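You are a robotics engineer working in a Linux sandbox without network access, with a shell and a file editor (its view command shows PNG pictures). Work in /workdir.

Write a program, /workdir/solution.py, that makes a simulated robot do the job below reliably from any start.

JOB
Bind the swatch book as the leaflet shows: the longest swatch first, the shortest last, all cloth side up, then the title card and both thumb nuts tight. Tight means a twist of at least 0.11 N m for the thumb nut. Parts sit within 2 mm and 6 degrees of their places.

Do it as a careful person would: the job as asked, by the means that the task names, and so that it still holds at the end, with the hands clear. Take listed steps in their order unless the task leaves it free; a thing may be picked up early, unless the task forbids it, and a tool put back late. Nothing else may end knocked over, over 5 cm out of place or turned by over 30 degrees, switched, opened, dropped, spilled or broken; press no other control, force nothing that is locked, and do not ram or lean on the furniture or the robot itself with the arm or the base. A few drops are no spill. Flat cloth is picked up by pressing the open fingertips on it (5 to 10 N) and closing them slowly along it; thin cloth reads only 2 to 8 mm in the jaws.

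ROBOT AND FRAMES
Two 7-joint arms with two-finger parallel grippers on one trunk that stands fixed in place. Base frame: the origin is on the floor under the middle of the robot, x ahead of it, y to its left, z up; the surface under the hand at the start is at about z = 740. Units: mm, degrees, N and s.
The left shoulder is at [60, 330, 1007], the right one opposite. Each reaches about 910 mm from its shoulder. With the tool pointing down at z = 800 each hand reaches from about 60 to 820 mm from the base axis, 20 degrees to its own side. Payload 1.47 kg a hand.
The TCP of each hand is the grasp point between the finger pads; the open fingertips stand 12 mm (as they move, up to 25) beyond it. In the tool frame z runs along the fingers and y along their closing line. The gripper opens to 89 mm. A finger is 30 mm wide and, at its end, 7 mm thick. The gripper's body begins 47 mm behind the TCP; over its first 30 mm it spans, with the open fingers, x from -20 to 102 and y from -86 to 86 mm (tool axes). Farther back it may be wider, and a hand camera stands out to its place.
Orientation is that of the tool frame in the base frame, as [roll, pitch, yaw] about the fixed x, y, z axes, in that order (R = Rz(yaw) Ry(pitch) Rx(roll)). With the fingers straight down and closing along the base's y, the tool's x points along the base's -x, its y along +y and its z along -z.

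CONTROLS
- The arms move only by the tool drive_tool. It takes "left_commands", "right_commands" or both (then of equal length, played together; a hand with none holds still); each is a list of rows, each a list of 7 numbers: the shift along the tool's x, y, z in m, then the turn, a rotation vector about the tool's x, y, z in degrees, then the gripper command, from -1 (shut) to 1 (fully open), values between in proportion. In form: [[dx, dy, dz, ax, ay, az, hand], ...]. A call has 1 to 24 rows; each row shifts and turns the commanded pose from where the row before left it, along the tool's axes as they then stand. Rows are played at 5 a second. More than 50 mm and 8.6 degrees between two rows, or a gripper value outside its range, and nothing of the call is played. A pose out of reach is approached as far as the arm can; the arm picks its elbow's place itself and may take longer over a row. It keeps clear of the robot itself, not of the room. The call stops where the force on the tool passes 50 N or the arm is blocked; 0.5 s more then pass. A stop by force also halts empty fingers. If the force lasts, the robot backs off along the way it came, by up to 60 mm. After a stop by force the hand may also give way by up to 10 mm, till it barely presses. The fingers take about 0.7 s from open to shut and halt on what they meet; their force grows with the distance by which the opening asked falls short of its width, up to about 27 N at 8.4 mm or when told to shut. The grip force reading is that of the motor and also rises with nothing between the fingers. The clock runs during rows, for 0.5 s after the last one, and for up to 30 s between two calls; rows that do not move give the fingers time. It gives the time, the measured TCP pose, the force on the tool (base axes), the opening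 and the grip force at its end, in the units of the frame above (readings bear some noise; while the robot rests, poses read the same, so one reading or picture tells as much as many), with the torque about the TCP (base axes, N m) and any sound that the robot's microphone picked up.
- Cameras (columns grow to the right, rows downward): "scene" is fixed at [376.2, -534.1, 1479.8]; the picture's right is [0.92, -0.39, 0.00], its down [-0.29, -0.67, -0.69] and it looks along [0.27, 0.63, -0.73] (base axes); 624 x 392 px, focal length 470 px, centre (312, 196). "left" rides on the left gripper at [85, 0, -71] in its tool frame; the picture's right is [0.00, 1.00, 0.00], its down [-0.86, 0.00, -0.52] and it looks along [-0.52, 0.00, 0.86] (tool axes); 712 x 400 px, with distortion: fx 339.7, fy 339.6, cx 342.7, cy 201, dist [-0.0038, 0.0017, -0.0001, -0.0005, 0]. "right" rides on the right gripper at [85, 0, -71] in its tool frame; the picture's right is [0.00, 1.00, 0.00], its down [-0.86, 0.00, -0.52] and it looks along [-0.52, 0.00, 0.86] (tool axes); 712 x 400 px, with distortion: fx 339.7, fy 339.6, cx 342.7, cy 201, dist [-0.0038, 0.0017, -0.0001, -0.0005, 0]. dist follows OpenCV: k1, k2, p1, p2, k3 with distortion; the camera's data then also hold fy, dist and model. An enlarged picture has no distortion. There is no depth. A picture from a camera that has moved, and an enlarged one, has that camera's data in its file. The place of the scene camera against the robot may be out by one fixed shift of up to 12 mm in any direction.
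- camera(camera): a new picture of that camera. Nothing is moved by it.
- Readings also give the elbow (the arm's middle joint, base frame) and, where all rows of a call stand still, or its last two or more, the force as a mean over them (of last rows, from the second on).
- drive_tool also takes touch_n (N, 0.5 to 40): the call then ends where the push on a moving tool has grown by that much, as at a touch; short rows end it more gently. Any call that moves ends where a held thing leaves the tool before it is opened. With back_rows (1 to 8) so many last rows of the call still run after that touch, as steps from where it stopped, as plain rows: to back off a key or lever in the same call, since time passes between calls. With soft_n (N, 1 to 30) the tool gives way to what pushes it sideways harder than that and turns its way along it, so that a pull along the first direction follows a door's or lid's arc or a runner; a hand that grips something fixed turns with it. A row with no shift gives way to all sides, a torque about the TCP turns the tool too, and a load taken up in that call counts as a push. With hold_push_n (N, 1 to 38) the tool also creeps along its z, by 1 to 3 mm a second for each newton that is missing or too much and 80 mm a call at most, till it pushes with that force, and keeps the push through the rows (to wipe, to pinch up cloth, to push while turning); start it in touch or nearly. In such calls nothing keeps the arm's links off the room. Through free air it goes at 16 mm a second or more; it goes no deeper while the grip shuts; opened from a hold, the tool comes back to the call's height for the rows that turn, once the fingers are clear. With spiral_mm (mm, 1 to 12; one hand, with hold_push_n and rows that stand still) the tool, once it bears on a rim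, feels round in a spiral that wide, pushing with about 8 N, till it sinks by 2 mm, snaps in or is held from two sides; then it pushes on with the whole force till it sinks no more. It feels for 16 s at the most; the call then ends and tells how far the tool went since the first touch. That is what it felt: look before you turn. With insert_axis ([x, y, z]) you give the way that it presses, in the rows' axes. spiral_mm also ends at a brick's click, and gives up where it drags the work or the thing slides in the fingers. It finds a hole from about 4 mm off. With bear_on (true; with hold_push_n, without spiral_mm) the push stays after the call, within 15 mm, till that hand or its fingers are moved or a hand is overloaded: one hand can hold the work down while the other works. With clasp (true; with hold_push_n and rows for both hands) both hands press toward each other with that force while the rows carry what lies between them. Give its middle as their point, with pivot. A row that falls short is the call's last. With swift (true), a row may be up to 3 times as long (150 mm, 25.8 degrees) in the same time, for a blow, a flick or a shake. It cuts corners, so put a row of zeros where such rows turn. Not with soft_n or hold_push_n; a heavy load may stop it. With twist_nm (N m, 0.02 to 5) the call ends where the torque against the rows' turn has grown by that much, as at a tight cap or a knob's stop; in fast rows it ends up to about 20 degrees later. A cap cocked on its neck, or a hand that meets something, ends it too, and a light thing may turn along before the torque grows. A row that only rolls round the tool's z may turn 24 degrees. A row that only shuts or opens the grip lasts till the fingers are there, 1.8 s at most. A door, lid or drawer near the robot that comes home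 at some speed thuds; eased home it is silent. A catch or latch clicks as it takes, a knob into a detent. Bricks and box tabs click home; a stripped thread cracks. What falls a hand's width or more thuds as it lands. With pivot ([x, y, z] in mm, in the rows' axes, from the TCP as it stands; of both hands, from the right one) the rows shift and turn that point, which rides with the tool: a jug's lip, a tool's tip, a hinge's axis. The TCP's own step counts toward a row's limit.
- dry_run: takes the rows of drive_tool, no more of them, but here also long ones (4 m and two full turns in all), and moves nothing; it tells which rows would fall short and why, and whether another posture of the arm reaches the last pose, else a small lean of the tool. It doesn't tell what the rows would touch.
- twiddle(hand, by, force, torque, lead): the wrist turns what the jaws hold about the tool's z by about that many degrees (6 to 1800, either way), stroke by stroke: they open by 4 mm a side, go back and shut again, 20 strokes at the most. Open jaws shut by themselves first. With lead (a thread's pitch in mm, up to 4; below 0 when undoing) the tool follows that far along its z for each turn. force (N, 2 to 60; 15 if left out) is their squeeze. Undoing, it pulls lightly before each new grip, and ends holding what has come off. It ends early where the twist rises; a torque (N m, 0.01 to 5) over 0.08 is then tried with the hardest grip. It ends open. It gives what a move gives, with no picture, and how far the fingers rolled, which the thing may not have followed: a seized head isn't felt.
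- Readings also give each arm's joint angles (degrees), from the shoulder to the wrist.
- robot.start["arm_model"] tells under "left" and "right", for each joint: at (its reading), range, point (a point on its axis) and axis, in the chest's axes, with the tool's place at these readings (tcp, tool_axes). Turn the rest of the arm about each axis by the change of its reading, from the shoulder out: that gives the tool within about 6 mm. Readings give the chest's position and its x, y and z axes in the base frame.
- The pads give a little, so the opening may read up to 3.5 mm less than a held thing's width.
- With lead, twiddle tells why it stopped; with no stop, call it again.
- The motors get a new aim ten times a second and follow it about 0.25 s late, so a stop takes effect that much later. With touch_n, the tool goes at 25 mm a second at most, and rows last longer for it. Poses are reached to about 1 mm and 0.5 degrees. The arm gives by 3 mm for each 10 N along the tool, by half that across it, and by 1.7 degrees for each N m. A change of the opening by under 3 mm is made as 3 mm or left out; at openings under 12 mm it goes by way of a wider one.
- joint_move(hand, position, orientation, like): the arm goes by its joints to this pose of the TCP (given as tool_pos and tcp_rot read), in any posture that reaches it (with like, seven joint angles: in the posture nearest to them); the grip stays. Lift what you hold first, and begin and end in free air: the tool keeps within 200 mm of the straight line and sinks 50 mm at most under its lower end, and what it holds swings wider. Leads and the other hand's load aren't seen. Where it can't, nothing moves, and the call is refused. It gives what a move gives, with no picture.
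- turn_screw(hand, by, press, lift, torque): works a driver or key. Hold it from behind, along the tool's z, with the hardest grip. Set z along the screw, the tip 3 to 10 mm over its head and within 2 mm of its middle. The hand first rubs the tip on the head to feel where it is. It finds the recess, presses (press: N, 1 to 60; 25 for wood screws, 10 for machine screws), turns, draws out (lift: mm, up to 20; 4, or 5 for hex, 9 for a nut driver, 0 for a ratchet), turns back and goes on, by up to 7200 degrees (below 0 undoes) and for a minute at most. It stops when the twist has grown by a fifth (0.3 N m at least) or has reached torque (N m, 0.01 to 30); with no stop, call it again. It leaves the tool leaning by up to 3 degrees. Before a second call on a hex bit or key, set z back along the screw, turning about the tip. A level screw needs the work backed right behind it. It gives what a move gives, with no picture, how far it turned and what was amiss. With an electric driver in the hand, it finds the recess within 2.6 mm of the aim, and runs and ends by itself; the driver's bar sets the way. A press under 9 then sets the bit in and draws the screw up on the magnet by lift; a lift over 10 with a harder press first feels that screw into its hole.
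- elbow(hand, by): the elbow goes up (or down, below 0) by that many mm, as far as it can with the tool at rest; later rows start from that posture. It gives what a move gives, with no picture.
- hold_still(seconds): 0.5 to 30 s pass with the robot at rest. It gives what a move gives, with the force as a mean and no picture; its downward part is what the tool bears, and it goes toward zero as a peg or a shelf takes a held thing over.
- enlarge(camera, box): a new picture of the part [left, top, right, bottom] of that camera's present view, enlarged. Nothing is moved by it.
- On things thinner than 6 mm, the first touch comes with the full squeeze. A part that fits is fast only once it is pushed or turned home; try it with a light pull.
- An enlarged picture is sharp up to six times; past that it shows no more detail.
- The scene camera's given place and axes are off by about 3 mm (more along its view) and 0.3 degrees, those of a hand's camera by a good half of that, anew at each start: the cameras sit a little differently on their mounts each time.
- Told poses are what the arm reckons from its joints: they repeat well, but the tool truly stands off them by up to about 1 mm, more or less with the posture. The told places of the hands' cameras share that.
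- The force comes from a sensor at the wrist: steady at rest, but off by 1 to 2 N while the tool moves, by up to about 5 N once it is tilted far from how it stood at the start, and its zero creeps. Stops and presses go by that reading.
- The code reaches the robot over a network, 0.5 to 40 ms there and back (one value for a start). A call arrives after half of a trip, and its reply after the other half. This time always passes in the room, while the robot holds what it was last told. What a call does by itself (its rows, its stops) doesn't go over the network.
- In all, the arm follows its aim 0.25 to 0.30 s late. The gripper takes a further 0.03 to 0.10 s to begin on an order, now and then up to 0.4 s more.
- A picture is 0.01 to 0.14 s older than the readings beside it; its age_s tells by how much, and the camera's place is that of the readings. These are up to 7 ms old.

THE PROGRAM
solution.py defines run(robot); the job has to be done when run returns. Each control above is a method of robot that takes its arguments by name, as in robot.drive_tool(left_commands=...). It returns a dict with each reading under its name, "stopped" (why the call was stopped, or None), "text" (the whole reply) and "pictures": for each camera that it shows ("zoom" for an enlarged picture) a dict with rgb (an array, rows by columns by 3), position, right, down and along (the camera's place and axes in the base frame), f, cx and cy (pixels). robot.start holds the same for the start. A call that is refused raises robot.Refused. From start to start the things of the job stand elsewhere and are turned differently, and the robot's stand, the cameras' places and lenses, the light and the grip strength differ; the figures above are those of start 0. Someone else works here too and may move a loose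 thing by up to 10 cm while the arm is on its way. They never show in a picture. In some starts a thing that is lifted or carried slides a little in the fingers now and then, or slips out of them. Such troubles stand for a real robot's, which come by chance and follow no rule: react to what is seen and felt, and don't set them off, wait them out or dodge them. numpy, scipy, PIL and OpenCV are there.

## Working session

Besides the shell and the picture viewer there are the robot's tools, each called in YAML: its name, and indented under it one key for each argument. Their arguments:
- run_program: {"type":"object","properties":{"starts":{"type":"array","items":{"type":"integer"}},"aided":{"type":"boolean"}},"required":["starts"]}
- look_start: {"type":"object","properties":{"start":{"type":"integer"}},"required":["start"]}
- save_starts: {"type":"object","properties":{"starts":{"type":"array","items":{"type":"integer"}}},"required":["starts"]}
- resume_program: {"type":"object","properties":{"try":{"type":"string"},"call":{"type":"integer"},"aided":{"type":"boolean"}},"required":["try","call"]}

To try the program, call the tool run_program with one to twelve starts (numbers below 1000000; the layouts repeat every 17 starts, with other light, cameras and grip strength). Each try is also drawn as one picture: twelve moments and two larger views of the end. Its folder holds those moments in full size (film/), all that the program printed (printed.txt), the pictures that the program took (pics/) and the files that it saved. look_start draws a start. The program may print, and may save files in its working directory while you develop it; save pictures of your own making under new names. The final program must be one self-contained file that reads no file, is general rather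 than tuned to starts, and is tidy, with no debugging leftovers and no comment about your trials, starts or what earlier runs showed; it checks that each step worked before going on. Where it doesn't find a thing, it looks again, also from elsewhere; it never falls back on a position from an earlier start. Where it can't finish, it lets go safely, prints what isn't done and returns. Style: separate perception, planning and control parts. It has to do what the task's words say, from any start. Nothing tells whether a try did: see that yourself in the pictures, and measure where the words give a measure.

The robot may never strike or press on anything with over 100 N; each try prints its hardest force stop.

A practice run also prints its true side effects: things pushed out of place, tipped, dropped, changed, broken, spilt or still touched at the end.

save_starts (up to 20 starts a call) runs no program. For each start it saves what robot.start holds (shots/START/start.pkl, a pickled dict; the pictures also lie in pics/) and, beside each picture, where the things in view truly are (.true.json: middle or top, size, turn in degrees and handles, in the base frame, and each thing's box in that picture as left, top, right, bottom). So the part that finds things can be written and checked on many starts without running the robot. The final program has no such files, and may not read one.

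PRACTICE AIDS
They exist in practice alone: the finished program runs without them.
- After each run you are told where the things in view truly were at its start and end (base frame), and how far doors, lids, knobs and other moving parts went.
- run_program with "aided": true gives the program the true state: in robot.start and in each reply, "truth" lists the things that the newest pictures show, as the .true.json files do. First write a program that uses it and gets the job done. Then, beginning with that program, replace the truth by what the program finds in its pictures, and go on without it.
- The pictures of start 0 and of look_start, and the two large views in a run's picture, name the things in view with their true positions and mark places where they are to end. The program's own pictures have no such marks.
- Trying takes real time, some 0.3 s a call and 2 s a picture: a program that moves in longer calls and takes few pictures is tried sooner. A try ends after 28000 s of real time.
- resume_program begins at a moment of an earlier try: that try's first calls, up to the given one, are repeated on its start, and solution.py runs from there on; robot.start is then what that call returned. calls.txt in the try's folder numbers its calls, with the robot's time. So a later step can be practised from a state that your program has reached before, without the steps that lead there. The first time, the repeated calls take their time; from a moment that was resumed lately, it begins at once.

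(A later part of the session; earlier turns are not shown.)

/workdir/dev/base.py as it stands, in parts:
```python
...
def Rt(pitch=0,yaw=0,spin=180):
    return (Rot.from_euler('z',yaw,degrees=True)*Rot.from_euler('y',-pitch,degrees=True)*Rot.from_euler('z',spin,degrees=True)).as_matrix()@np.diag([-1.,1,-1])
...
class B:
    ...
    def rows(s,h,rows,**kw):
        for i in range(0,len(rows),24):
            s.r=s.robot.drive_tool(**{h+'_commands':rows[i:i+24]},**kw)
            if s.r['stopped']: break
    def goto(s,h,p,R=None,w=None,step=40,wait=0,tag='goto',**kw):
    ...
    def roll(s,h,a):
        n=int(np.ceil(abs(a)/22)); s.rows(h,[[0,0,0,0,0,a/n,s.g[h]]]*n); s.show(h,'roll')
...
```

```bash
cd /workdir; head -22 runs/005_start0/printed.txt | cut -c1-190; grep -A1 TOUCH runs/005_start0/printed.txt | cut -c1-260; ls runs/005_start0; cat > dev/sheet.py <<'EOF'
import cv2,numpy as np,pickle,sys
def sheet(ims,out='/workdir/pics/m.png',cols=2,size=(712,400)):
    ims=[cv2.resize(np.ascontiguousarray(i),size,interpolation=cv2.INTER_AREA) for i in ims]
    while len(ims)%cols: ims.append(ims[0]*0)
    cv2.imwrite(out,np.vstack([np.hstack(ims[i:i+cols]) for i in range(0,len(ims),cols)])[:,:,::-1])
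if __name__=='__main__':
    L=pickle.load(open(sys.argv[1]+'/log.pkl','rb'))
    idx=eval(sys.argv[2]); sheet([L[i][1]['rgb'] for i in idx],cols=int(sys.argv[3]) if len(sys.argv)>3 else 2)
EOF
python3 dev/sheet.py runs/005_start0 [0,1,6,7,9,11,14,15,22,23,24,21] 3
```

```text
roll 2.4 [425.6, 181.5, 1072.6] [179.9, 0.1, 0.4] F [0.1, 0.0, -0.1] T [0.01, 0.02, 0.01] w 88.8 0.1 q [15.2, -16.4, 5.8, 116.4, 1.8, 80.0, 20.8] None []
goto [520. 134. 900.] 4.3 [520.1, 133.6, 899.6] [-179.7, -0.1, -0.4] F [0.0, -0.1, 0.0] T [0.01, -0.01, 0.0] w 88.8 0.1 q [15.9, 10.0, 7.7, 116.3, -2.0, 53.8, 24.3] None []
zero 5.0 [520.1, 133.9, 899.9] [-179.7, -0.2, -0.4] F [0.0, -0.1, 0.0] T [0.01, 0.0, 0.0] w 88.8 0.1 q [15.9, 9.9, 7.7, 116.4, -2.0, 53.7, 24.3] None []
zero 5.8 [520.2, 133.9, 900.0] [-179.7, -0.2, -0.4] F [-0.1, 0.0, 0.0] T [0.0, -0.01, 0.0] w 88.8 0.0 q [15.9, 9.9, 7.7, 116.4, -2.0, 53.7, 24.3] None []
goto [520. 134. 900.] 6.5 [520.3, 134.0, 899.9] [179.8, 0.0, 0.1] F [0.0, -0.1, 0.1] T [0.01, 0.0, 0.0] w 88.8 0.1 q [15.7, 9.9, 7.6, 116.4, -1.4, 53.7, 24.2] None []
goto [520. 134. 900.] 7.3 [519.3, 134.4, 900.0] [179.8, 0.0, 0.1] F [0.1, -0.2, 0.0] T [0.03, 0.01, 0.01] w 88.8 0.1 q [15.7, 9.8, 7.6, 116.6, -1.4, 53.6, 24.2] None []
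goto [520. 134. 900.] 8.0 [520.1, 133.4, 900.2] [-179.7, 0.2, -0.2] F [-0.2, 0.0, 0.0] T [-0.01, -0.04, 0.0] w 88.8 0.0 q [15.9, 10.2, 7.7, 115.9, -1.9, 54.3, 24.3] None []
step 0.2 8.8 [519.8, 133.6, 900.2] [-179.9, 0.1, -0.1] F [0.0, -0.1, 0.1] T [0.02, 0.0, 0.0] w 88.8 0.0 q [15.8, 10.1, 7.7, 116.1, -1.7, 54.1, 24.3] None []
step 0.2 9.5 [519.8, 133.5, 900.2] [-179.9, 0.1, -0.1] F [0.0, -0.1, 0.1] T [0.01, -0.01, 0.0] w 88.8 0.1 q [15.8, 10.1, 7.7, 116.1, -1.7, 54.1, 24.3] None []
step 0.2 10.3 [520.9, 133.1, 900.0] [-179.9, 0.1, -0.1] F [-0.2, -0.2, 0.2] T [0.02, -0.03, 0.0] w 88.8 0.1 q [15.8, 10.3, 7.7, 115.9, -1.8, 54.1, 24.3] None []
step -0.2 11.0 [520.8, 133.2, 900.0] [-179.9, 0.1, -0.1] F [-0.1, -0.1, 0.1] T [0.01, -0.02, 0.0] w 88.8 0.1 q [15.8, 10.3, 7.7, 115.9, -1.8, 54.1, 24.3] None []
step -0.2 11.8 [519.9, 133.6, 900.1] [-179.9, 0.1, -0.1] F [0.0, -0.1, 0.1] T [0.01, -0.01, 0.0] w 88.8 0.1 q [15.8, 10.1, 7.7, 116.2, -1.7, 54.0, 24.3] None []
step -0.2 12.5 [520.0, 133.6, 900.2] [-179.9, 0.1, -0.1] F [0.0, 0.0, 0.2] T [0.01, -0.01, 0.0] w 88.8 0.1 q [15.8, 10.1, 7.7, 116.1, -1.7, 54.1, 24.3] None []
step 1 13.3 [521.0, 133.0, 900.1] [-179.9, 0.1, -0.1] F [-0.1, 0.0, 0.2] T [0.0, -0.02, 0.0] w 88.8 0.0 q [15.8, 10.3, 7.7, 115.9, -1.8, 54.1, 24.3] None []
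step -1 14.0 [520.0, 133.7, 900.1] [-179.9, 0.1, -0.1] F [0.0, -0.1, 0.2] T [0.02, 0.01, 0.0] w 88.8 0.0 q [15.8, 10.1, 7.7, 116.1, -1.7, 54.1, 24.3] None []
goto [420. 200. 800.] 15.4 [420.1, 200.4, 800.3] [-179.9, 0.0, 0.0] F [-0.1, -0.1, 0.1] T [0.02, 0.0, 0.0] w 88.8 0.1 q [13.5, 1.8, 6.3, 146.6, -0.5, 31.7, 20.1] None []
goto [430. 200. 775.] 16.7 [430.1, 200.2, 774.6] [-179.9, 0.1, -0.1] F [0.1, -0.1, 0.2] T [0.01, 0.01, 0.0] w 88.8 0.2 q [13.3, 7.7, 5.9, 145.0, -1.9, 27.5, 20.7] None []
TOUCH 0 89 [430. 200. 740.] 20.9 [430.7, 199.5, 752.1] [-179.9, 0.1, -0.1] F [-0.2, 0.2, 0.5] T [-0.02, -0.01, 0.0] w 88.8 0.1 q [13.5, 11.8, 5.5, 145.0, -2.9, 23.4, 21.5] stopped in row 19 
   REST 21.9 [430.7, 199.5, 752.1] [-179.9, 0.1, -0.1] F [0.1, 0.1, 0.4] T [-0.01, 0.0, 0.0] w 88.8 0.1 q [13.5, 11.8, 5.5, 145.0, -3.0, 23.4, 21.5] None []
goto [430. 200. 775.] 22.7 [428.6, 200.7, 774.7] [180.0, -0.2, -0.1] F [0.1, -0.2, 0.2] T [0.03, 0.0, -0.01] w 88.8 0.0 q [13.2, 7.3, 6.0, 145.7, -1.7, 26.9, 20.6] None []
goto [430. 200. 775.] 24.0 [430.4, 199.9, 774.8] [180.0, -0.2, -0.1] F [0.0, -0.1, 0.2] T [0.01, -0.01, 0.0] w 74.8 0.1 q [13.2, 7.6, 5.9, 145.3, -1.8, 27.0, 20.6] None []
TOUCH 0 75 [430. 200. 740.] 27.6 [430.8, 199.4, 757.1] [-179.9, 0.2, -0.1] F [0.1, -0.1, 0.4] T [0.03, -0.01, 0.01] w 74.8 0.0 q [13.4, 11.0, 5.6, 144.8, -2.6, 24.5, 21.2] stopped in row 15 
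TOUCH 0 89 [430. 200. 740.] 20.9 [430.7, 199.5, 752.1] [-179.9, 0.1, -0.1] F [-0.2, 0.2, 0.5] T [-0.02, -0.01, 0.0] w 88.8 0.1 q [13.5, 11.8, 5.5, 145.0, -2.9, 23.4, 21.5] stopped in row 19 (left hand): the force on the tool changed by as much as was asked; th
   REST 21.9 [430.7, 199.5, 752.1] [-179.9, 0.1, -0.1] F [0.1, 0.1, 0.4] T [-0.01, 0.0, 0.0] w 88.8 0.1 q [13.5, 11.8, 5.5, 145.0, -3.0, 23.4, 21.5] None []
--
TOUCH 0 75 [430. 200. 740.] 27.6 [430.8, 199.4, 757.1] [-179.9, 0.2, -0.1] F [0.1, -0.1, 0.4] T [0.03, -0.01, 0.01] w 74.8 0.0 q [13.4, 11.0, 5.6, 144.8, -2.6, 24.5, 21.2] stopped in row 15 (left hand): the force on the tool changed by as much as was asked; th
   REST 28.6 [430.8, 199.4, 757.1] [-179.9, 0.2, -0.1] F [0.0, -0.2, 0.4] T [0.03, -0.01, 0.01] w 74.8 0.1 q [13.4, 11.0, 5.6, 144.8, -2.7, 24.6, 21.3] None []
--
TOUCH 0 66 [430. 200. 740.] 33.7 [430.6, 199.8, 759.4] [180.0, -0.1, -0.1] F [0.0, -0.2, 0.4] T [0.03, 0.0, 0.0] w 66.0 0.1 q [13.4, 10.4, 5.6, 145.2, -2.5, 24.4, 21.1] stopped in row 12 (left hand): the force on the tool changed by as much as was asked; the c
   REST 34.7 [430.6, 199.8, 759.5] [180.0, -0.1, -0.1] F [-0.1, -0.2, 0.5] T [0.02, -0.02, 0.0] w 66.0 0.1 q [13.4, 10.4, 5.6, 145.2, -2.5, 24.4, 21.2] None []
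--
TOUCH 0 58 [430. 200. 740.] 39.6 [430.9, 199.7, 761.2] [180.0, -0.1, -0.1] F [0.0, -0.1, 0.7] T [0.01, -0.03, -0.01] w 58.0 0.0 q [13.4, 10.1, 5.7, 145.2, -2.5, 24.7, 21.1] stopped in row 12 (left hand): the force on the tool changed by as much as was asked; t
   REST 40.6 [430.8, 199.7, 761.2] [180.0, -0.1, -0.1] F [0.0, -0.1, 0.6] T [0.0, -0.01, 0.0] w 58.0 0.1 q [13.4, 10.0, 5.7, 145.2, -2.5, 24.7, 21.1] None []
--
TOUCH 0 40 [430. 200. 740.] 45.1 [431.1, 200.1, 764.0] [179.8, 0.0, 0.4] F [0.0, -0.1, 0.5] T [0.02, 0.0, 0.0] w 40.0 0.0 q [13.2, 9.6, 5.8, 145.2, -1.9, 25.2, 20.9] stopped in row 9 (left hand): the force on the tool changed by as much as was asked; the comma
   REST 46.1 [431.0, 200.2, 764.0] [179.8, 0.0, 0.4] F [-0.1, -0.2, 0.4] T [0.02, -0.01, 0.0] w 40.0 0.0 q [13.2, 9.6, 5.8, 145.2, -1.8, 25.2, 20.9] None []
--
TOUCH 0 28 [430. 200. 740.] 50.5 [430.3, 200.0, 764.8] [-179.9, 0.1, -0.1] F [0.0, 0.0, 0.6] T [0.01, 0.0, 0.0] w 28.1 0.1 q [13.3, 9.4, 5.8, 145.1, -2.3, 25.7, 21.0] stopped in row 9 (left hand): the force on the tool changed by as much as was asked; the comm
   REST 51.5 [430.4, 199.9, 764.8] [-179.9, 0.1, -0.1] F [-0.1, -0.1, 0.6] T [0.01, 0.0, 0.0] w 28.1 0.1 q [13.3, 9.4, 5.8, 145.1, -2.4, 25.7, 21.0] None []
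--
TOUCH 0 17 [430. 200. 740.] 55.9 [430.4, 199.7, 765.2] [-179.9, 0.1, -0.1] F [0.3, -0.3, 0.5] T [0.05, 0.03, 0.0] w 16.8 0.1 q [13.3, 9.4, 5.8, 145.0, -2.4, 25.7, 21.0] stopped in row 9 (left hand): the force on the tool changed by as much as was asked; the co
   REST 56.9 [430.6, 199.7, 765.2] [-179.9, 0.1, -0.1] F [0.3, -0.3, 0.4] T [0.04, 0.04, 0.0] w 16.8 0.1 q [13.3, 9.4, 5.8, 145.0, -2.4, 25.7, 21.1] None []
--
TOUCH 0 0 [430. 200. 740.] 61.5 [430.5, 199.8, 764.1] [179.9, -0.3, -0.1] F [0.3, -0.1, 0.8] T [0.0, 0.01, 0.0] w 0.0 22.3 q [13.2, 9.4, 5.8, 145.5, -2.4, 24.9, 21.0] stopped in row 9 (left hand): the force on the tool changed by as much as was asked; the comm
   REST 62.5 [430.4, 199.9, 764.1] [179.9, -0.4, -0.1] F [0.2, -0.1, 0.6] T [0.01, 0.01, 0.0] w 0.0 22.0 q [13.2, 9.4, 5.8, 145.5, -2.4, 24.8, 21.0] None []
--
TOUCH 10 58 [430. 200. 740.] 67.3 [430.2, 199.4, 763.5] [-180.0, -9.9, -0.1] F [0.1, 0.1, 0.7] T [-0.02, 0.03, -0.01] w 58.0 0.0 q [16.2, 7.4, 1.9, 152.5, -17.3, 11.2, 34.7] stopped in row 10 (left hand): the force on the tool changed by as much as was asked; 
   REST 68.3 [430.2, 199.6, 763.5] [-180.0, -9.9, -0.1] F [0.0, 0.1, 0.8] T [-0.02, 0.02, 0.0] w 58.0 0.0 q [16.2, 7.4, 1.9, 152.5, -17.3, 11.1, 34.7] None []
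--
TOUCH 20 58 [430. 200. 740.] 73.0 [430.8, 200.0, 765.1] [-179.8, -20.1, 0.0] F [0.5, 0.4, 1.0] T [-0.08, 0.08, -0.02] w 58.0 0.1 q [26.1, 8.5, -15.1, 151.5, -73.7, 2.0, 85.0] stopped in row 9 (left hand): the force on the tool changed by as much as was asked; 
   REST 74.0 [430.8, 200.0, 765.1] [-179.8, -20.1, 0.0] F [0.6, 0.4, 0.9] T [-0.08, 0.1, -0.02] w 58.0 0.2 q [26.2, 8.5, -15.1, 151.5, -73.7, 2.1, 85.0] None []
--
TOUCH 30 58 [430. 200. 740.] 78.4 [430.2, 200.4, 766.0] [179.8, -29.8, 0.1] F [0.3, 1.3, 1.4] T [-0.1, 0.12, -0.08] w 58.0 0.5 q [27.0, 9.0, -12.0, 146.6, -126.4, 7.1, 140.9] stopped in row 8 (left hand): the force on the tool changed by as much as was asked; 
   REST 79.4 [430.2, 200.0, 766.1] [179.7, -29.8, 0.1] F [0.5, 0.9, 0.9] T [-0.12, 0.14, -0.07] w 58.0 0.0 q [26.9, 9.0, -11.9, 146.6, -126.7, 7.1, 141.2] None []
--
TOUCH 45 58 [430. 200. 740.] 84.0 [429.3, 199.3, 765.5] [-180.0, -44.7, 0.0] F [0.5, 1.3, 1.4] T [-0.16, 0.17, -0.15] w 58.0 0.1 q [29.1, 6.9, -5.0, 154.3, -143.4, 28.0, 164.8] stopped in row 9 (left hand): the force on the tool changed by as much as was asked
   REST 85.0 [429.4, 199.4, 765.5] [-180.0, -44.8, 0.0] F [0.5, 1.4, 1.2] T [-0.16, 0.18, -0.15] w 58.0 0.1 q [29.1, 6.9, -5.0, 154.2, -143.4, 28.1, 164.9] None []
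--
TOUCH 60 58 [430. 200. 740.] 89.9 [430.8, 199.8, 763.5] [179.7, -60.3, 0.1] F [0.5, 1.8, 1.7] T [-0.14, 0.22, -0.24] w 58.0 0.0 q [33.0, 12.1, -0.4, 161.2, -145.3, 54.7, 175.8] stopped in row 10 (left hand): the force on the tool changed by as much as was aske
   REST 90.9 [430.8, 199.8, 763.5] [179.7, -60.3, 0.1] F [0.6, 1.9, 1.6] T [-0.15, 0.23, -0.25] w 58.0 0.0 q [33.0, 12.1, -0.4, 161.2, -145.4, 54.6, 175.9] None []
--
TOUCH -15 58 [430. 200. 740.] 97.5 [430.4, 199.2, 764.3] [-179.8, 14.7, 0.0] F [-0.2, -0.4, 0.2] T [0.05, -0.06, -0.01] w 58.0 0.2 q [7.8, 16.7, 9.7, 131.9, 1.9, 45.7, 15.9] stopped in row 10 (left hand): the force on the tool changed by as much as was asked; 
   REST 98.5 [430.5, 199.1, 764.3] [-179.8, 14.7, 0.0] F [-0.3, -0.4, 0.4] T [0.06, -0.06, -0.01] w 58.0 0.0 q [7.8, 16.8, 9.7, 131.9, 1.9, 45.7, 16.0] None []
calls.txt
film
film.png
log.pkl
pics
printed.txt
solution.py
```

View /workdir/pics/m.png

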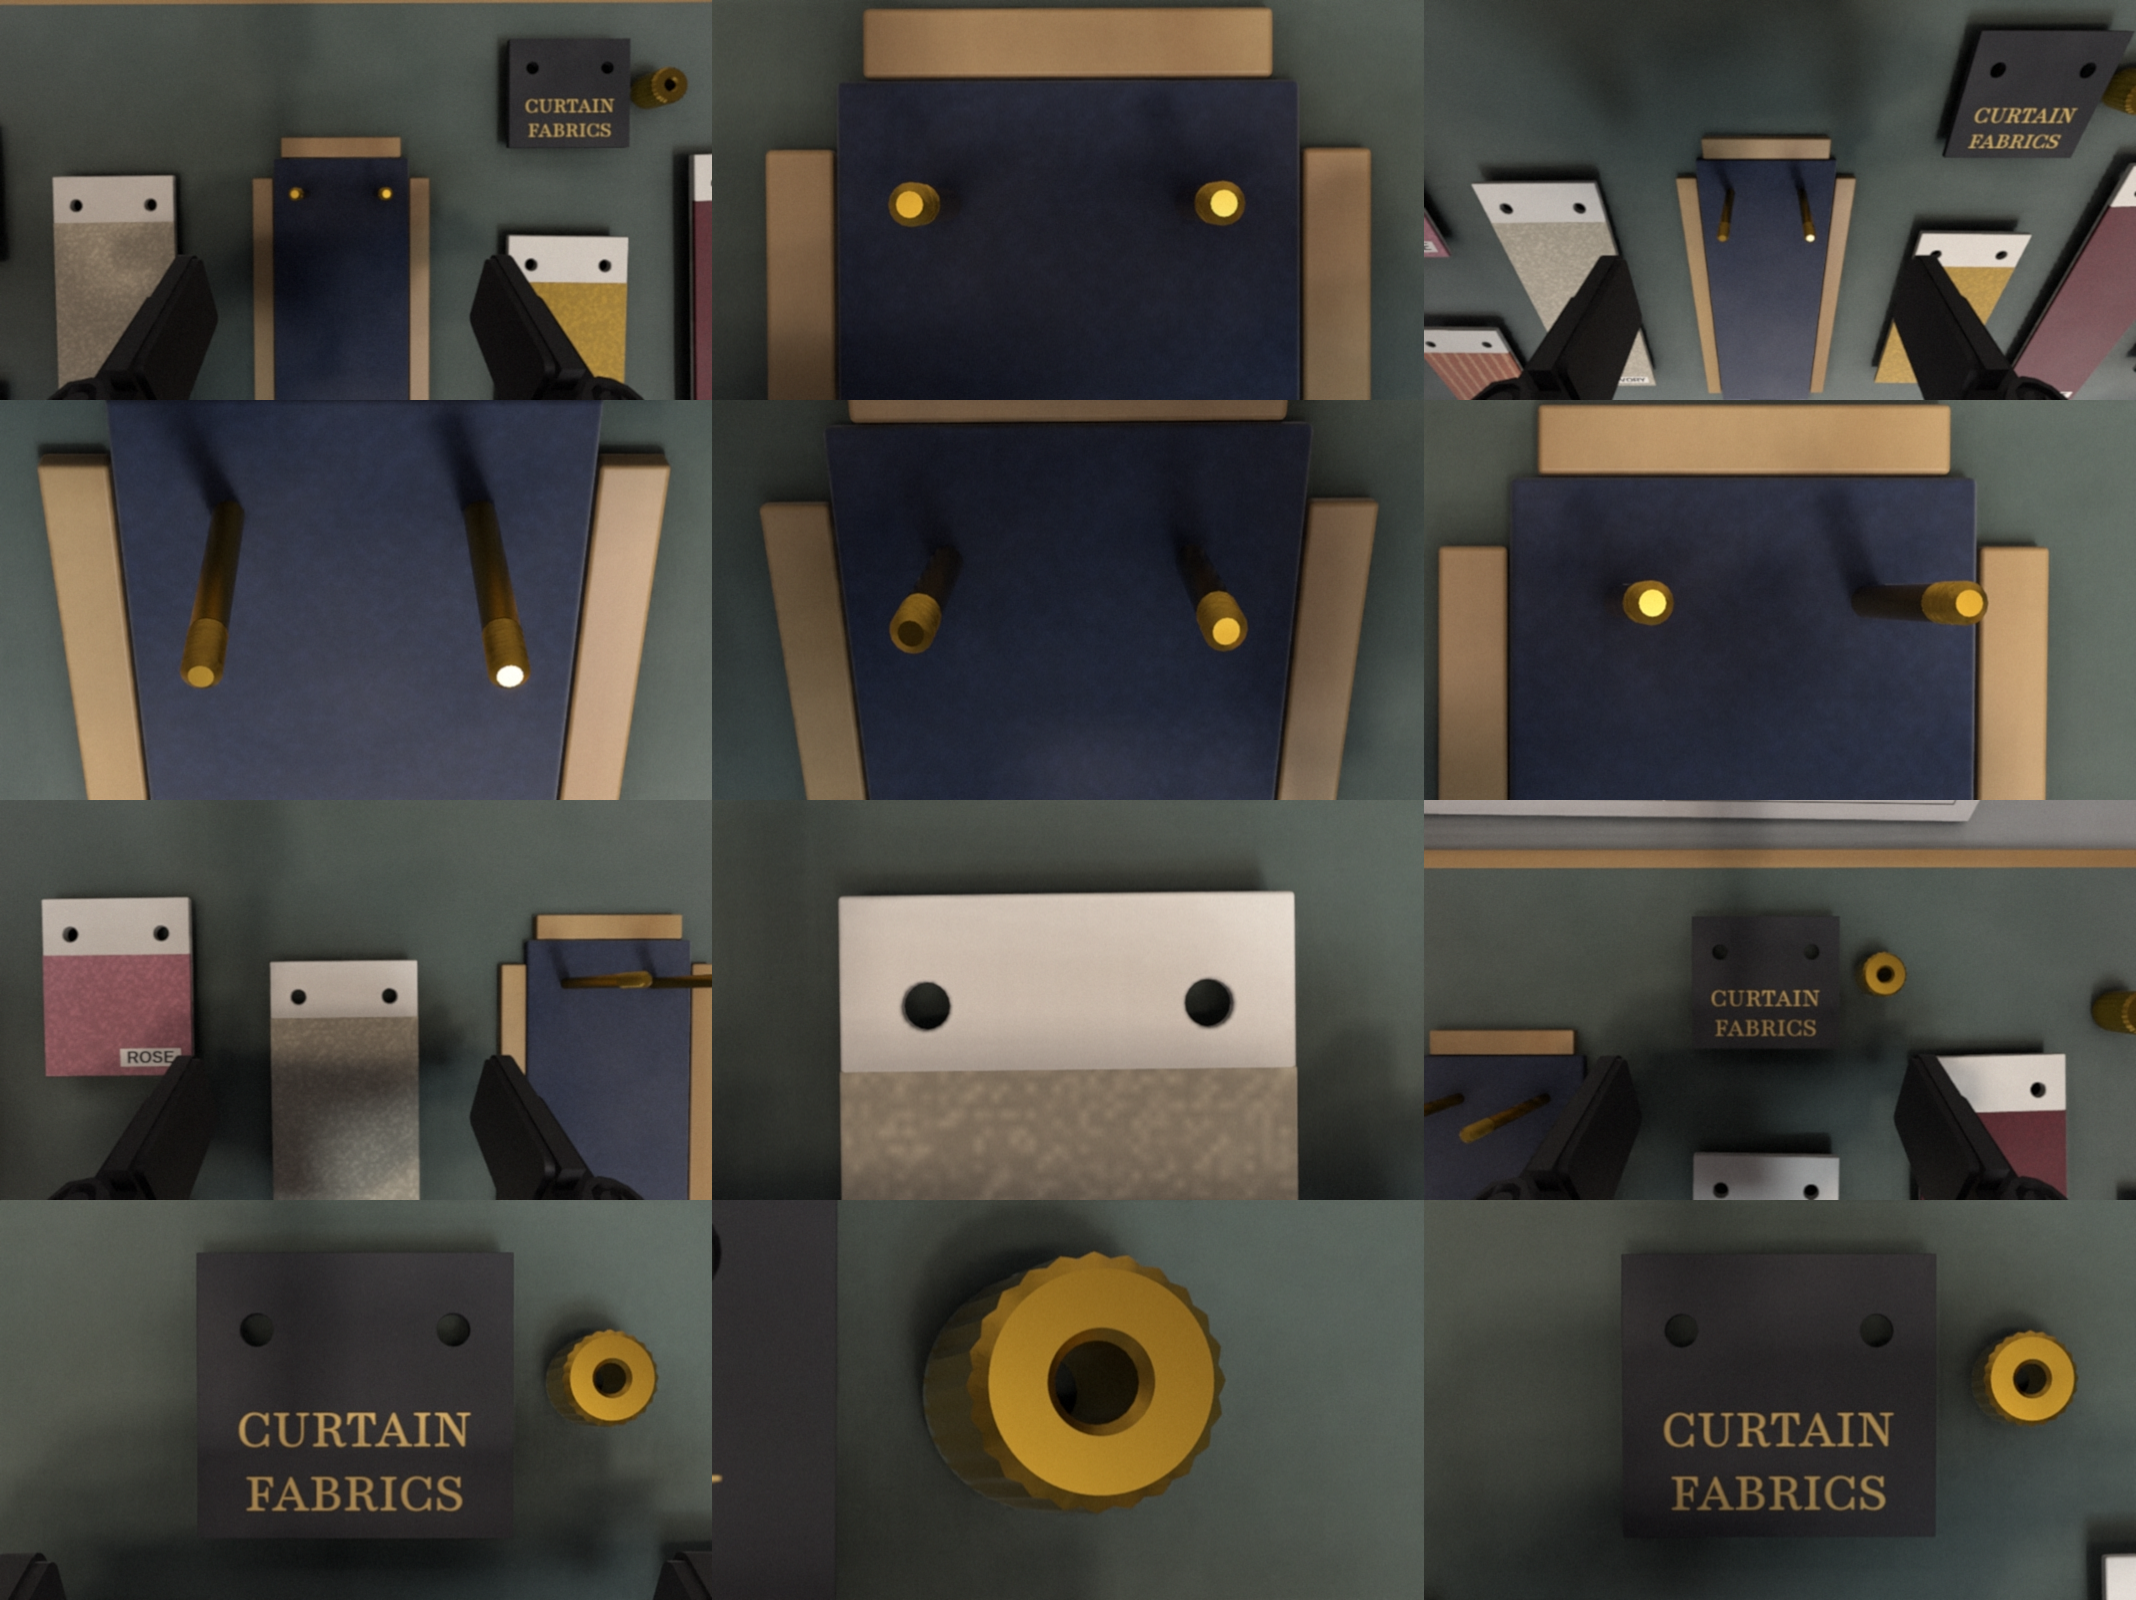

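```bash
cd /workdir; grep TOUCH runs/005_start0/printed.txt | head -1; cat > dev/e2.py <<'EOF'
def run(robot):
    b=B(robot); h='left'
    b.roll(h,-180)
    b.goto(h,[677,134,830],Rt(30),wait=2)
    R=Rt(30)
    for ax in range(3):
        for sgn,n in ((1,12),(-1,12)):
            for i in range(n):
                d=R.T@(np.eye(3)[ax]*0.2*sgn)/1000
                b.rows(h,[list(map(float,d))+[0,0,0,1]]); r=b.r
                print(ax,sgn,r[h+'_tool_pos'],r[h+'_tcp_rot'],r[h+'_joint angles'])
    for i in range(4):
        b.r=robot.hold_still(seconds=2); r=b.r; print('hold',r[h+'_tool_pos'],r[h+'_tcp_rot'],r[h+'_joint angles'])
    for i in range(8):
        b.rows(h,[[0,0,0,0,0,0.1,1]]); r=b.r
        print('rz',r[h+'_tool_pos'],r[h+'_tcp_rot'],r[h+'_joint angles'])
    r=robot.dry_run(left_commands=[[0,0,0.3,0,0,0,1]]); print({k:v for k,v in r.items() if k!='pictures'})
    r=robot.dry_run(left_commands=[[0,0,0.01,0,0,0,1]]); print({k:v for k,v in r.items() if k!='pictures'})
EOF
cat dev/base.py dev/e2.py > solution.py
```

```text
TOUCH 0 89 [430. 200. 740.] 20.9 [430.7, 199.5, 752.1] [-179.9, 0.1, -0.1] F [-0.2, 0.2, 0.5] T [-0.02, -0.01, 0.0] w 88.8 0.1 q [13.5, 11.8, 5.5, 145.0, -2.9, 23.4, 21.5] stopped in row 19 (left hand): the force on the tool changed by as much as was asked; the commanded pose now lies on the row's line, as far along as the tool got ["stopped in row 19 (left hand): the force on the tool changed by as much as was asked; the commanded pose now lies on the row's line, as far along as the tool got"]
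```

run_program:
  starts: [0]
  aided: true

```text
start 0: the program ran to its end; ended at 75 s after 88 calls; force stops 0; side effects: none; picture: runs/006_start0/film.png
truly, at the start (base frame, mm): red swatch middle [634.0, -68.0, 758.0], turned -88.0 degrees; green swatch middle [642.0, 426.0, 758.0], turned -91.0 degrees; cream swatch middle [640.0, 244.0, 758.0], turned -89.0 degrees; blue swatch middle [628.0, -247.0, 758.0], turned -88.0 degrees; yellow swatch middle [626.0, 25.0, 758.0], turned -91.0 degrees; purple swatch middle [624.0, 514.0, 758.0], turned -89.0 degrees; teal swatch middle [622.0, -157.0, 758.0], turned -88.0 degrees; orange swatch middle [575.0, 335.0, 758.0], turned -91.0 degrees; pink swatch middle [713.0, 334.0, 758.0], turned -89.0 degrees; title card middle [762.0, 24.0, 758.0], turned -90.0 degrees; thumb nut middle [750.0, -123.0, 756.0], turned -96.0 degrees; thumb nut middle [765.0, -22.0, 756.0], turned 91.0 degrees; book back middle [628.0, 134.0, 770.0], turned -90.0 degrees; swatch work board middle [659.0, 134.0, 748.0], turned -90.0 degrees
truly, at the end (base frame, mm): red swatch middle [634.0, -68.0, 758.0], turned -88.0 degrees; green swatch middle [642.0, 426.0, 758.0], turned -91.0 degrees; cream swatch middle [640.0, 244.0, 758.0], turned -89.0 degrees; blue swatch middle [628.0, -247.0, 758.0], turned -88.0 degrees; yellow swatch middle [626.0, 25.0, 758.0], turned -91.0 degrees; purple swatch middle [624.0, 514.0, 758.0], turned -89.0 degrees; teal swatch middle [622.0, -157.0, 758.0], turned -88.0 degrees; orange swatch middle [575.0, 335.0, 758.0], turned -91.0 degrees; pink swatch middle [713.0, 334.0, 758.0], turned -89.0 degrees; title card middle [762.0, 24.0, 758.0], turned -90.0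 degrees; thumb nut middle [750.0, -123.0, 756.0], turned -96.0 degrees; thumb nut middle [765.0, -22.0, 756.0], turned 91.0 degrees; swatch work board middle [659.0, 134.0, 748.0], turned -90.0 degrees; book back middle [628.0, 134.0, 770.0], turned -90.0 degrees; swatch book leaflet middle [932.0, 146.0, 873.0], turned -91.0 degrees
k', 'centre': [628.0, 134.0, 770.0], 'size': [68.0, 208.0, 42.0], 'yaw': -90.0, 'tilt': 0, 'foot_top_z': [749.0, 790.0]}, {'name': 'swatch book leaflet', 'centre': [932.0, 146.0, 873.0], 'size': [420.0, 193.0, 265.0], 'yaw': -91.0, 'tilt': 0, 'foot_top_z': [740.0, 1005.0]}]}
{'stopped': None, 'text': 'every row is in reach', 'every row is in reach': '', 'truth': [{'name': 'red swatch', 'centre': [634.0, -68.0, 758.0], 'size': [58.0, 198.0, 3.0], 'yaw': -88.0, 'tilt': 0, 'foot_top_z': [757.0, 760.0]}, {'name': 'green swatch', 'centre': [642.0, 426.0, 758.0], 'size': [58.0, 182.0, 3.0], 'yaw': -91.0, 'tilt': 0, 'foot_top_z': [757.0, 760.0]}, {'name': 'cream swatch', 'centre': [640.0, 244.0, 758.0], 'size': [58.0, 166.0, 3.0], 'yaw': -89.0, 'tilt': 0, 'foot_top_z': [757.0, 760.0]}, {'name': 'blue swatch', 'centre': [628.0, -247.0, 758.0], 'size': [58.0, 150.0, 3.0], 'yaw': -88.0, 'tilt': 0, 'foot_top_z': [757.0, 760.0]}, {'name': 'yellow swatch', 'centre': [626.0, 25.0, 758.0], 'size': [58.0, 134.0, 3.0], 'yaw': -91.0, 'tilt': 0, 'foot_top_z': [757.0, 760.0]}, {'name': 'purple swatch', 'centre': [624.0, 514.0, 758.0], 'size': [58.0, 118.0, 3.0], 'yaw': -89.0, 'tilt': 0, 'foot_top_z': [757.0, 760.0]}, {'name': 'teal swatch', 'centre': [622.0, -157.0, 758.0], 'size': [58.0, 102.0, 3.0], 'yaw': -88.0, 'tilt': 0, 'foot_top_z': [757.0, 760.0]}, {'name': 'orange swatch', 'centre': [575.0, 335.0, 758.0], 'size': [58.0, 86.0, 3.0], 'yaw': -91.0, 'tilt':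 0, 'foot_top_z': [757.0, 760.0]}, {'name': 'pink swatch', 'centre': [713.0, 334.0, 758.0], 'size': [58.0, 70.0, 3.0], 'yaw': -89.0, 'tilt': 0, 'foot_top_z': [757.0, 760.0]}, {'name': 'title card', 'centre': [762.0, 24.0, 758.0], 'size': [58.0, 52.0, 3.0], 'yaw': -90.0, 'tilt': 0, 'foot_top_z': [757.0, 760.0]}, {'name': 'thumb nut', 'centre': [750.0, -123.0, 756.0], 'size': [17.0, 17.0, 14.0], 'yaw': -96.0, 'tilt': 0, 'foot_top_z': [749.0, 763.0]}, {'name': 'thumb nut', 'centre': [765.0, -22.0, 756.0], 'size': [17.0, 17.0, 14.0], 'yaw': 91.0, 'tilt': 0, 'foot_top_z': [749.0, 763.0]}, {'name': 'swatch work board', 'centre': [659.0, 134.0, 748.0], 'size': [860.0, 320.0, 17.0], 'yaw': -90.0, 'tilt': 0, 'foot_top_z': [740.0, 757.0]}, {'name': 'book back', 'centre': [628.0, 134.0, 770.0], 'size': [68.0, 208.0, 42.0], 'yaw': -90.0, 'tilt': 0, 'foot_top_z': [749.0, 790.0]}, {'name': 'swatch book leaflet', 'centre': [932.0, 146.0, 873.0], 'size': [420.0, 193.0, 265.0], 'yaw': -91.0, 'tilt': 0, 'foot_top_z': [740.0, 1005.0]}]}
```

```bash
cd /workdir; cat $(ls -d runs/*start0 | tail -1)/printed.txt | head -76 | cut -c1-120
```

```text
roll 2.4 [425.8, 182.1, 1072.5] [179.9, 0.2, 0.5] F [0.0, 0.0, -0.1] T [0.01, 0.0, 0.01] w 88.8 0.1 q [15.1, -16.4, 5.8,
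goto [677. 134. 830.] 5.1 [676.9, 132.0, 830.9] [-179.7, -30.3, -0.5] F [0.4, 0.9, 0.5] T [-0.13, 0.09, -0.07] w 88.8 0.
0 1 [677.1, 132.2, 831.2] [-179.7, -30.3, -0.4] [21.8, 30.3, -5.1, 110.3, -32.1, 12.4, 47.6]
0 1 [678.1, 131.8, 831.1] [-179.7, -30.3, -0.4] [21.8, 30.5, -5.0, 110.0, -32.0, 12.5, 47.5]
0 1 [678.1, 131.8, 831.2] [-179.7, -30.3, -0.4] [21.8, 30.5, -5.0, 110.1, -32.0, 12.5, 47.5]
0 1 [678.1, 131.8, 831.2] [-179.7, -30.3, -0.4] [21.8, 30.5, -5.0, 110.1, -32.0, 12.5, 47.5]
0 1 [678.1, 131.8, 831.2] [-179.7, -30.3, -0.4] [21.8, 30.5, -5.0, 110.1, -32.0, 12.5, 47.5]
0 1 [679.3, 132.6, 830.9] [-179.7, -30.3, -0.4] [21.6, 30.6, -4.8, 109.8, -31.9, 12.6, 47.3]
0 1 [679.0, 132.1, 830.9] [-179.7, -30.3, -0.4] [21.7, 30.6, -4.9, 109.8, -31.9, 12.6, 47.4]
0 1 [679.0, 132.1, 830.9] [-179.7, -30.3, -0.4] [21.7, 30.6, -4.9, 109.8, -31.9, 12.6, 47.4]
0 1 [679.0, 132.1, 830.9] [-179.7, -30.3, -0.4] [21.7, 30.6, -4.9, 109.8, -31.9, 12.6, 47.4]
0 1 [679.0, 132.1, 830.9] [-179.7, -30.3, -0.4] [21.7, 30.6, -4.9, 109.8, -31.9, 12.6, 47.4]
0 1 [679.8, 131.6, 830.9] [-179.7, -30.3, -0.4] [21.6, 30.8, -4.8, 109.6, -31.9, 12.7, 47.3]
0 1 [679.8, 131.5, 831.0] [-179.7, -30.3, -0.4] [21.6, 30.8, -4.8, 109.6, -31.9, 12.7, 47.3]
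0 -1 [679.8, 131.5, 831.0] [-179.7, -30.3, -0.4] [21.6, 30.8, -4.8, 109.6, -31.9, 12.7, 47.3]
0 -1 [679.8, 131.5, 831.0] [-179.7, -30.3, -0.4] [21.6, 30.8, -4.8, 109.6, -31.9, 12.7, 47.3]
0 -1 [679.0, 131.9, 831.1] [-179.7, -30.3, -0.5] [21.7, 30.6, -4.9, 109.9, -32.0, 12.5, 47.4]
0 -1 [679.0, 131.9, 831.0] [-179.7, -30.3, -0.4] [21.7, 30.6, -4.9, 109.8, -31.9, 12.6, 47.4]
0 -1 [679.0, 131.9, 831.0] [-179.7, -30.3, -0.4] [21.7, 30.6, -4.9, 109.8, -31.9, 12.6, 47.4]
0 -1 [679.0, 131.9, 831.0] [-179.7, -30.3, -0.4] [21.7, 30.6, -4.9, 109.8, -31.9, 12.6, 47.4]
0 -1 [679.0, 131.9, 831.0] [-179.7, -30.3, -0.4] [21.7, 30.6, -4.9, 109.8, -31.9, 12.6, 47.4]
0 -1 [678.1, 132.1, 831.3] [-179.7, -30.3, -0.5] [21.8, 30.4, -5.0, 110.1, -32.0, 12.4, 47.4]
0 -1 [678.1, 132.2, 831.1] [-179.7, -30.3, -0.4] [21.7, 30.5, -5.0, 110.1, -32.0, 12.5, 47.4]
0 -1 [678.1, 132.2, 831.1] [-179.7, -30.3, -0.4] [21.7, 30.5, -5.0, 110.1, -32.0, 12.5, 47.4]
0 -1 [678.1, 132.2, 831.1] [-179.7, -30.3, -0.4] [21.7, 30.5, -5.0, 110.1, -32.0, 12.5, 47.4]
0 -1 [678.1, 132.2, 831.1] [-179.7, -30.3, -0.4] [21.7, 30.5, -5.0, 110.1, -32.0, 12.5, 47.4]
1 1 [678.1, 132.2, 831.1] [-179.7, -30.3, -0.4] [21.7, 30.5, -5.0, 110.1, -32.0, 12.5, 47.4]
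1 1 [677.3, 132.7, 831.1] [-179.7, -30.3, -0.5] [21.8, 30.3, -5.1, 110.3, -32.1, 12.4, 47.5]
1 1 [677.4, 132.8, 831.0] [-179.7, -30.3, -0.4] [21.8, 30.3, -5.1, 110.3, -32.1, 12.4, 47.5]
1 1 [677.4, 132.8, 831.0] [-179.7, -30.3, -0.4] [21.8, 30.3, -5.1, 110.3, -32.1, 12.4, 47.5]
1 1 [677.4, 132.8, 831.0] [-179.7, -30.3, -0.4] [21.8, 30.3, -5.1, 110.3, -32.1, 12.4, 47.5]
1 1 [677.5, 133.6, 831.0] [-179.7, -30.3, -0.4] [21.6, 30.3, -5.0, 110.3, -32.0, 12.3, 47.4]
1 1 [677.5, 133.5, 830.9] [-179.7, -30.3, -0.4] [21.7, 30.3, -5.0, 110.3, -32.0, 12.3, 47.4]
1 1 [677.5, 133.5, 831.0] [-179.7, -30.3, -0.4] [21.7, 30.3, -5.0, 110.3, -32.0, 12.3, 47.4]
1 1 [677.5, 133.5, 830.9] [-179.7, -30.3, -0.4] [21.7, 30.3, -5.0, 110.3, -32.0, 12.3, 47.4]
1 1 [677.5, 133.5, 830.9] [-179.7, -30.3, -0.4] [21.7, 30.3, -5.0, 110.3, -32.0, 12.3, 47.4]
1 1 [677.5, 133.5, 830.9] [-179.7, -30.3, -0.4] [21.7, 30.3, -5.0, 110.3, -32.0, 12.3, 47.4]
1 1 [678.0, 134.6, 831.2] [-179.7, -30.3, -0.4] [21.5, 30.3, -4.9, 110.3, -32.0, 12.3, 47.2]
1 -1 [678.0, 134.5, 831.1] [-179.7, -30.3, -0.4] [21.5, 30.3, -5.0, 110.3, -32.0, 12.3, 47.2]
1 -1 [678.0, 134.5, 831.1] [-179.7, -30.3, -0.4] [21.5, 30.3, -5.0, 110.3, -32.0, 12.3, 47.2]
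1 -1 [677.4, 133.4, 831.1] [-179.7, -30.3, -0.5] [21.7, 30.3, -5.0, 110.3, -32.0, 12.3, 47.4]
1 -1 [677.5, 133.5, 831.1] [-179.7, -30.3, -0.4] [21.7, 30.3, -5.0, 110.3, -32.0, 12.3, 47.4]
1 -1 [677.5, 133.5, 831.1] [-179.7, -30.3, -0.4] [21.7, 30.3, -5.0, 110.3, -32.0, 12.3, 47.4]
1 -1 [677.5, 133.5, 831.1] [-179.7, -30.3, -0.4] [21.7, 30.3, -5.0, 110.3, -32.0, 12.3, 47.4]
1 -1 [677.5, 133.5, 831.1] [-179.7, -30.3, -0.4] [21.7, 30.3, -5.0, 110.3, -32.0, 12.3, 47.4]
1 -1 [677.0, 132.7, 831.0] [-179.7, -30.3, -0.5] [21.8, 30.3, -5.1, 110.3, -32.1, 12.4, 47.5]
1 -1 [677.1, 132.8, 831.1] [-179.7, -30.3, -0.4] [21.8, 30.3, -5.1, 110.3, -32.1, 12.4, 47.5]
1 -1 [677.1, 132.9, 831.1] [-179.7, -30.3, -0.4] [21.8, 30.3, -5.1, 110.3, -32.1, 12.4, 47.5]
1 -1 [677.1, 132.8, 831.1] [-179.7, -30.3, -0.4] [21.8, 30.3, -5.1, 110.3, -32.1, 12.4, 47.5]
1 -1 [677.1, 132.8, 831.1] [-179.7, -30.3, -0.4] [21.8, 30.3, -5.1, 110.3, -32.1, 12.4, 47.5]
2 1 [677.1, 132.8, 831.1] [-179.7, -30.3, -0.4] [21.8, 30.3, -5.1, 110.3, -32.1, 12.4, 47.5]
2 1 [677.1, 132.9, 831.1] [-179.7, -30.3, -0.4] [21.8, 30.3, -5.1, 110.3, -32.1, 12.4, 47.5]
2 1 [677.1, 132.8, 831.1] [-179.7, -30.3, -0.4] [21.8, 30.3, -5.1, 110.3, -32.1, 12.4, 47.5]
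2 1 [677.0, 132.8, 832.2] [-179.7, -30.3, -0.4] [21.7, 30.2, -5.0, 110.3, -32.0, 12.5, 47.4]
2 1 [677.0, 132.7, 832.1] [-179.7, -30.3, -0.4] [21.7, 30.2, -5.0, 110.3, -32.0, 12.5, 47.4]
2 1 [677.0, 132.8, 832.1] [-179.7, -30.3, -0.4] [21.7, 30.2, -5.0, 110.3, -32.0, 12.5, 47.4]
2 1 [677.0, 132.8, 832.1] [-179.7, -30.3, -0.4] [21.7, 30.2, -5.0, 110.3, -32.0, 12.5, 47.4]
2 1 [677.0, 132.9, 833.2] [-179.7, -30.3, -0.4] [21.7, 30.1, -4.9, 110.3, -31.9, 12.6, 47.3]
2 1 [677.0, 132.8, 833.1] [-179.7, -30.3, -0.4] [21.7, 30.1, -4.9, 110.3, -31.9, 12.6, 47.3]
2 1 [677.0, 132.8, 833.1] [-179.7, -30.3, -0.4] [21.7, 30.1, -4.9, 110.3, -31.9, 12.6, 47.3]
2 1 [677.0, 132.8, 833.1] [-179.7, -30.3, -0.4] [21.7, 30.1, -4.9, 110.3, -31.9, 12.6, 47.3]
2 1 [677.0, 132.8, 833.1] [-179.7, -30.3, -0.4] [21.7, 30.1, -4.9, 110.3, -31.9, 12.6, 47.3]
2 -1 [677.0, 132.8, 833.1] [-179.7, -30.3, -0.4] [21.7, 30.1, -4.9, 110.3, -31.9, 12.6, 47.3]
2 -1 [677.0, 132.8, 833.1] [-179.7, -30.3, -0.4] [21.7, 30.1, -4.9, 110.3, -31.9, 12.6, 47.3]
2 -1 [677.0, 132.8, 833.1] [-179.7, -30.3, -0.4] [21.7, 30.1, -4.9, 110.3, -31.9, 12.6, 47.3]
2 -1 [677.0, 132.8, 833.1] [-179.7, -30.3, -0.4] [21.7, 30.1, -4.9, 110.3, -31.9, 12.6, 47.3]
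2 -1 [677.0, 132.8, 833.1] [-179.7, -30.3, -0.4] [21.7, 30.1, -4.9, 110.3, -31.9, 12.6, 47.3]
2 -1 [677.0, 132.6, 832.0] [-179.7, -30.3, -0.5] [21.8, 30.2, -5.0, 110.3, -32.0, 12.5, 47.4]
2 -1 [677.0, 132.6, 832.1] [-179.7, -30.3, -0.4] [21.8, 30.2, -5.0, 110.3, -32.0, 12.5, 47.4]
2 -1 [677.0, 132.6, 832.1] [-179.7, -30.3, -0.4] [21.8, 30.2, -5.0, 110.3, -32.0, 12.5, 47.4]
2 -1 [677.0, 132.6, 832.1] [-179.7, -30.3, -0.4] [21.7, 30.2, -5.0, 110.3, -32.0, 12.5, 47.4]
2 -1 [677.0, 132.6, 831.5] [-179.7, -30.3, -0.4] [21.8, 30.3, -5.0, 110.3, -32.0, 12.4, 47.5]
2 -1 [677.3, 132.6, 831.1] [-179.7, -30.3, -0.4] [21.8, 30.3, -5.1, 110.3, -32.0, 12.4, 47.5]
2 -1 [677.3, 132.6, 831.2] [-179.7, -30.3, -0.4] [21.8, 30.3, -5.1, 110.3, -32.0, 12.4, 47.5]
hold [677.3, 132.6, 831.2] [-179.7, -30.3, -0.4] [21.8, 30.3, -5.1, 110.3, -32.0, 12.4, 47.5]
hold [677.3, 132.6, 831.2] [-179.7, -30.3, -0.4] [21.8, 30.3, -5.1, 110.3, -32.0, 12.4, 47.5]
```

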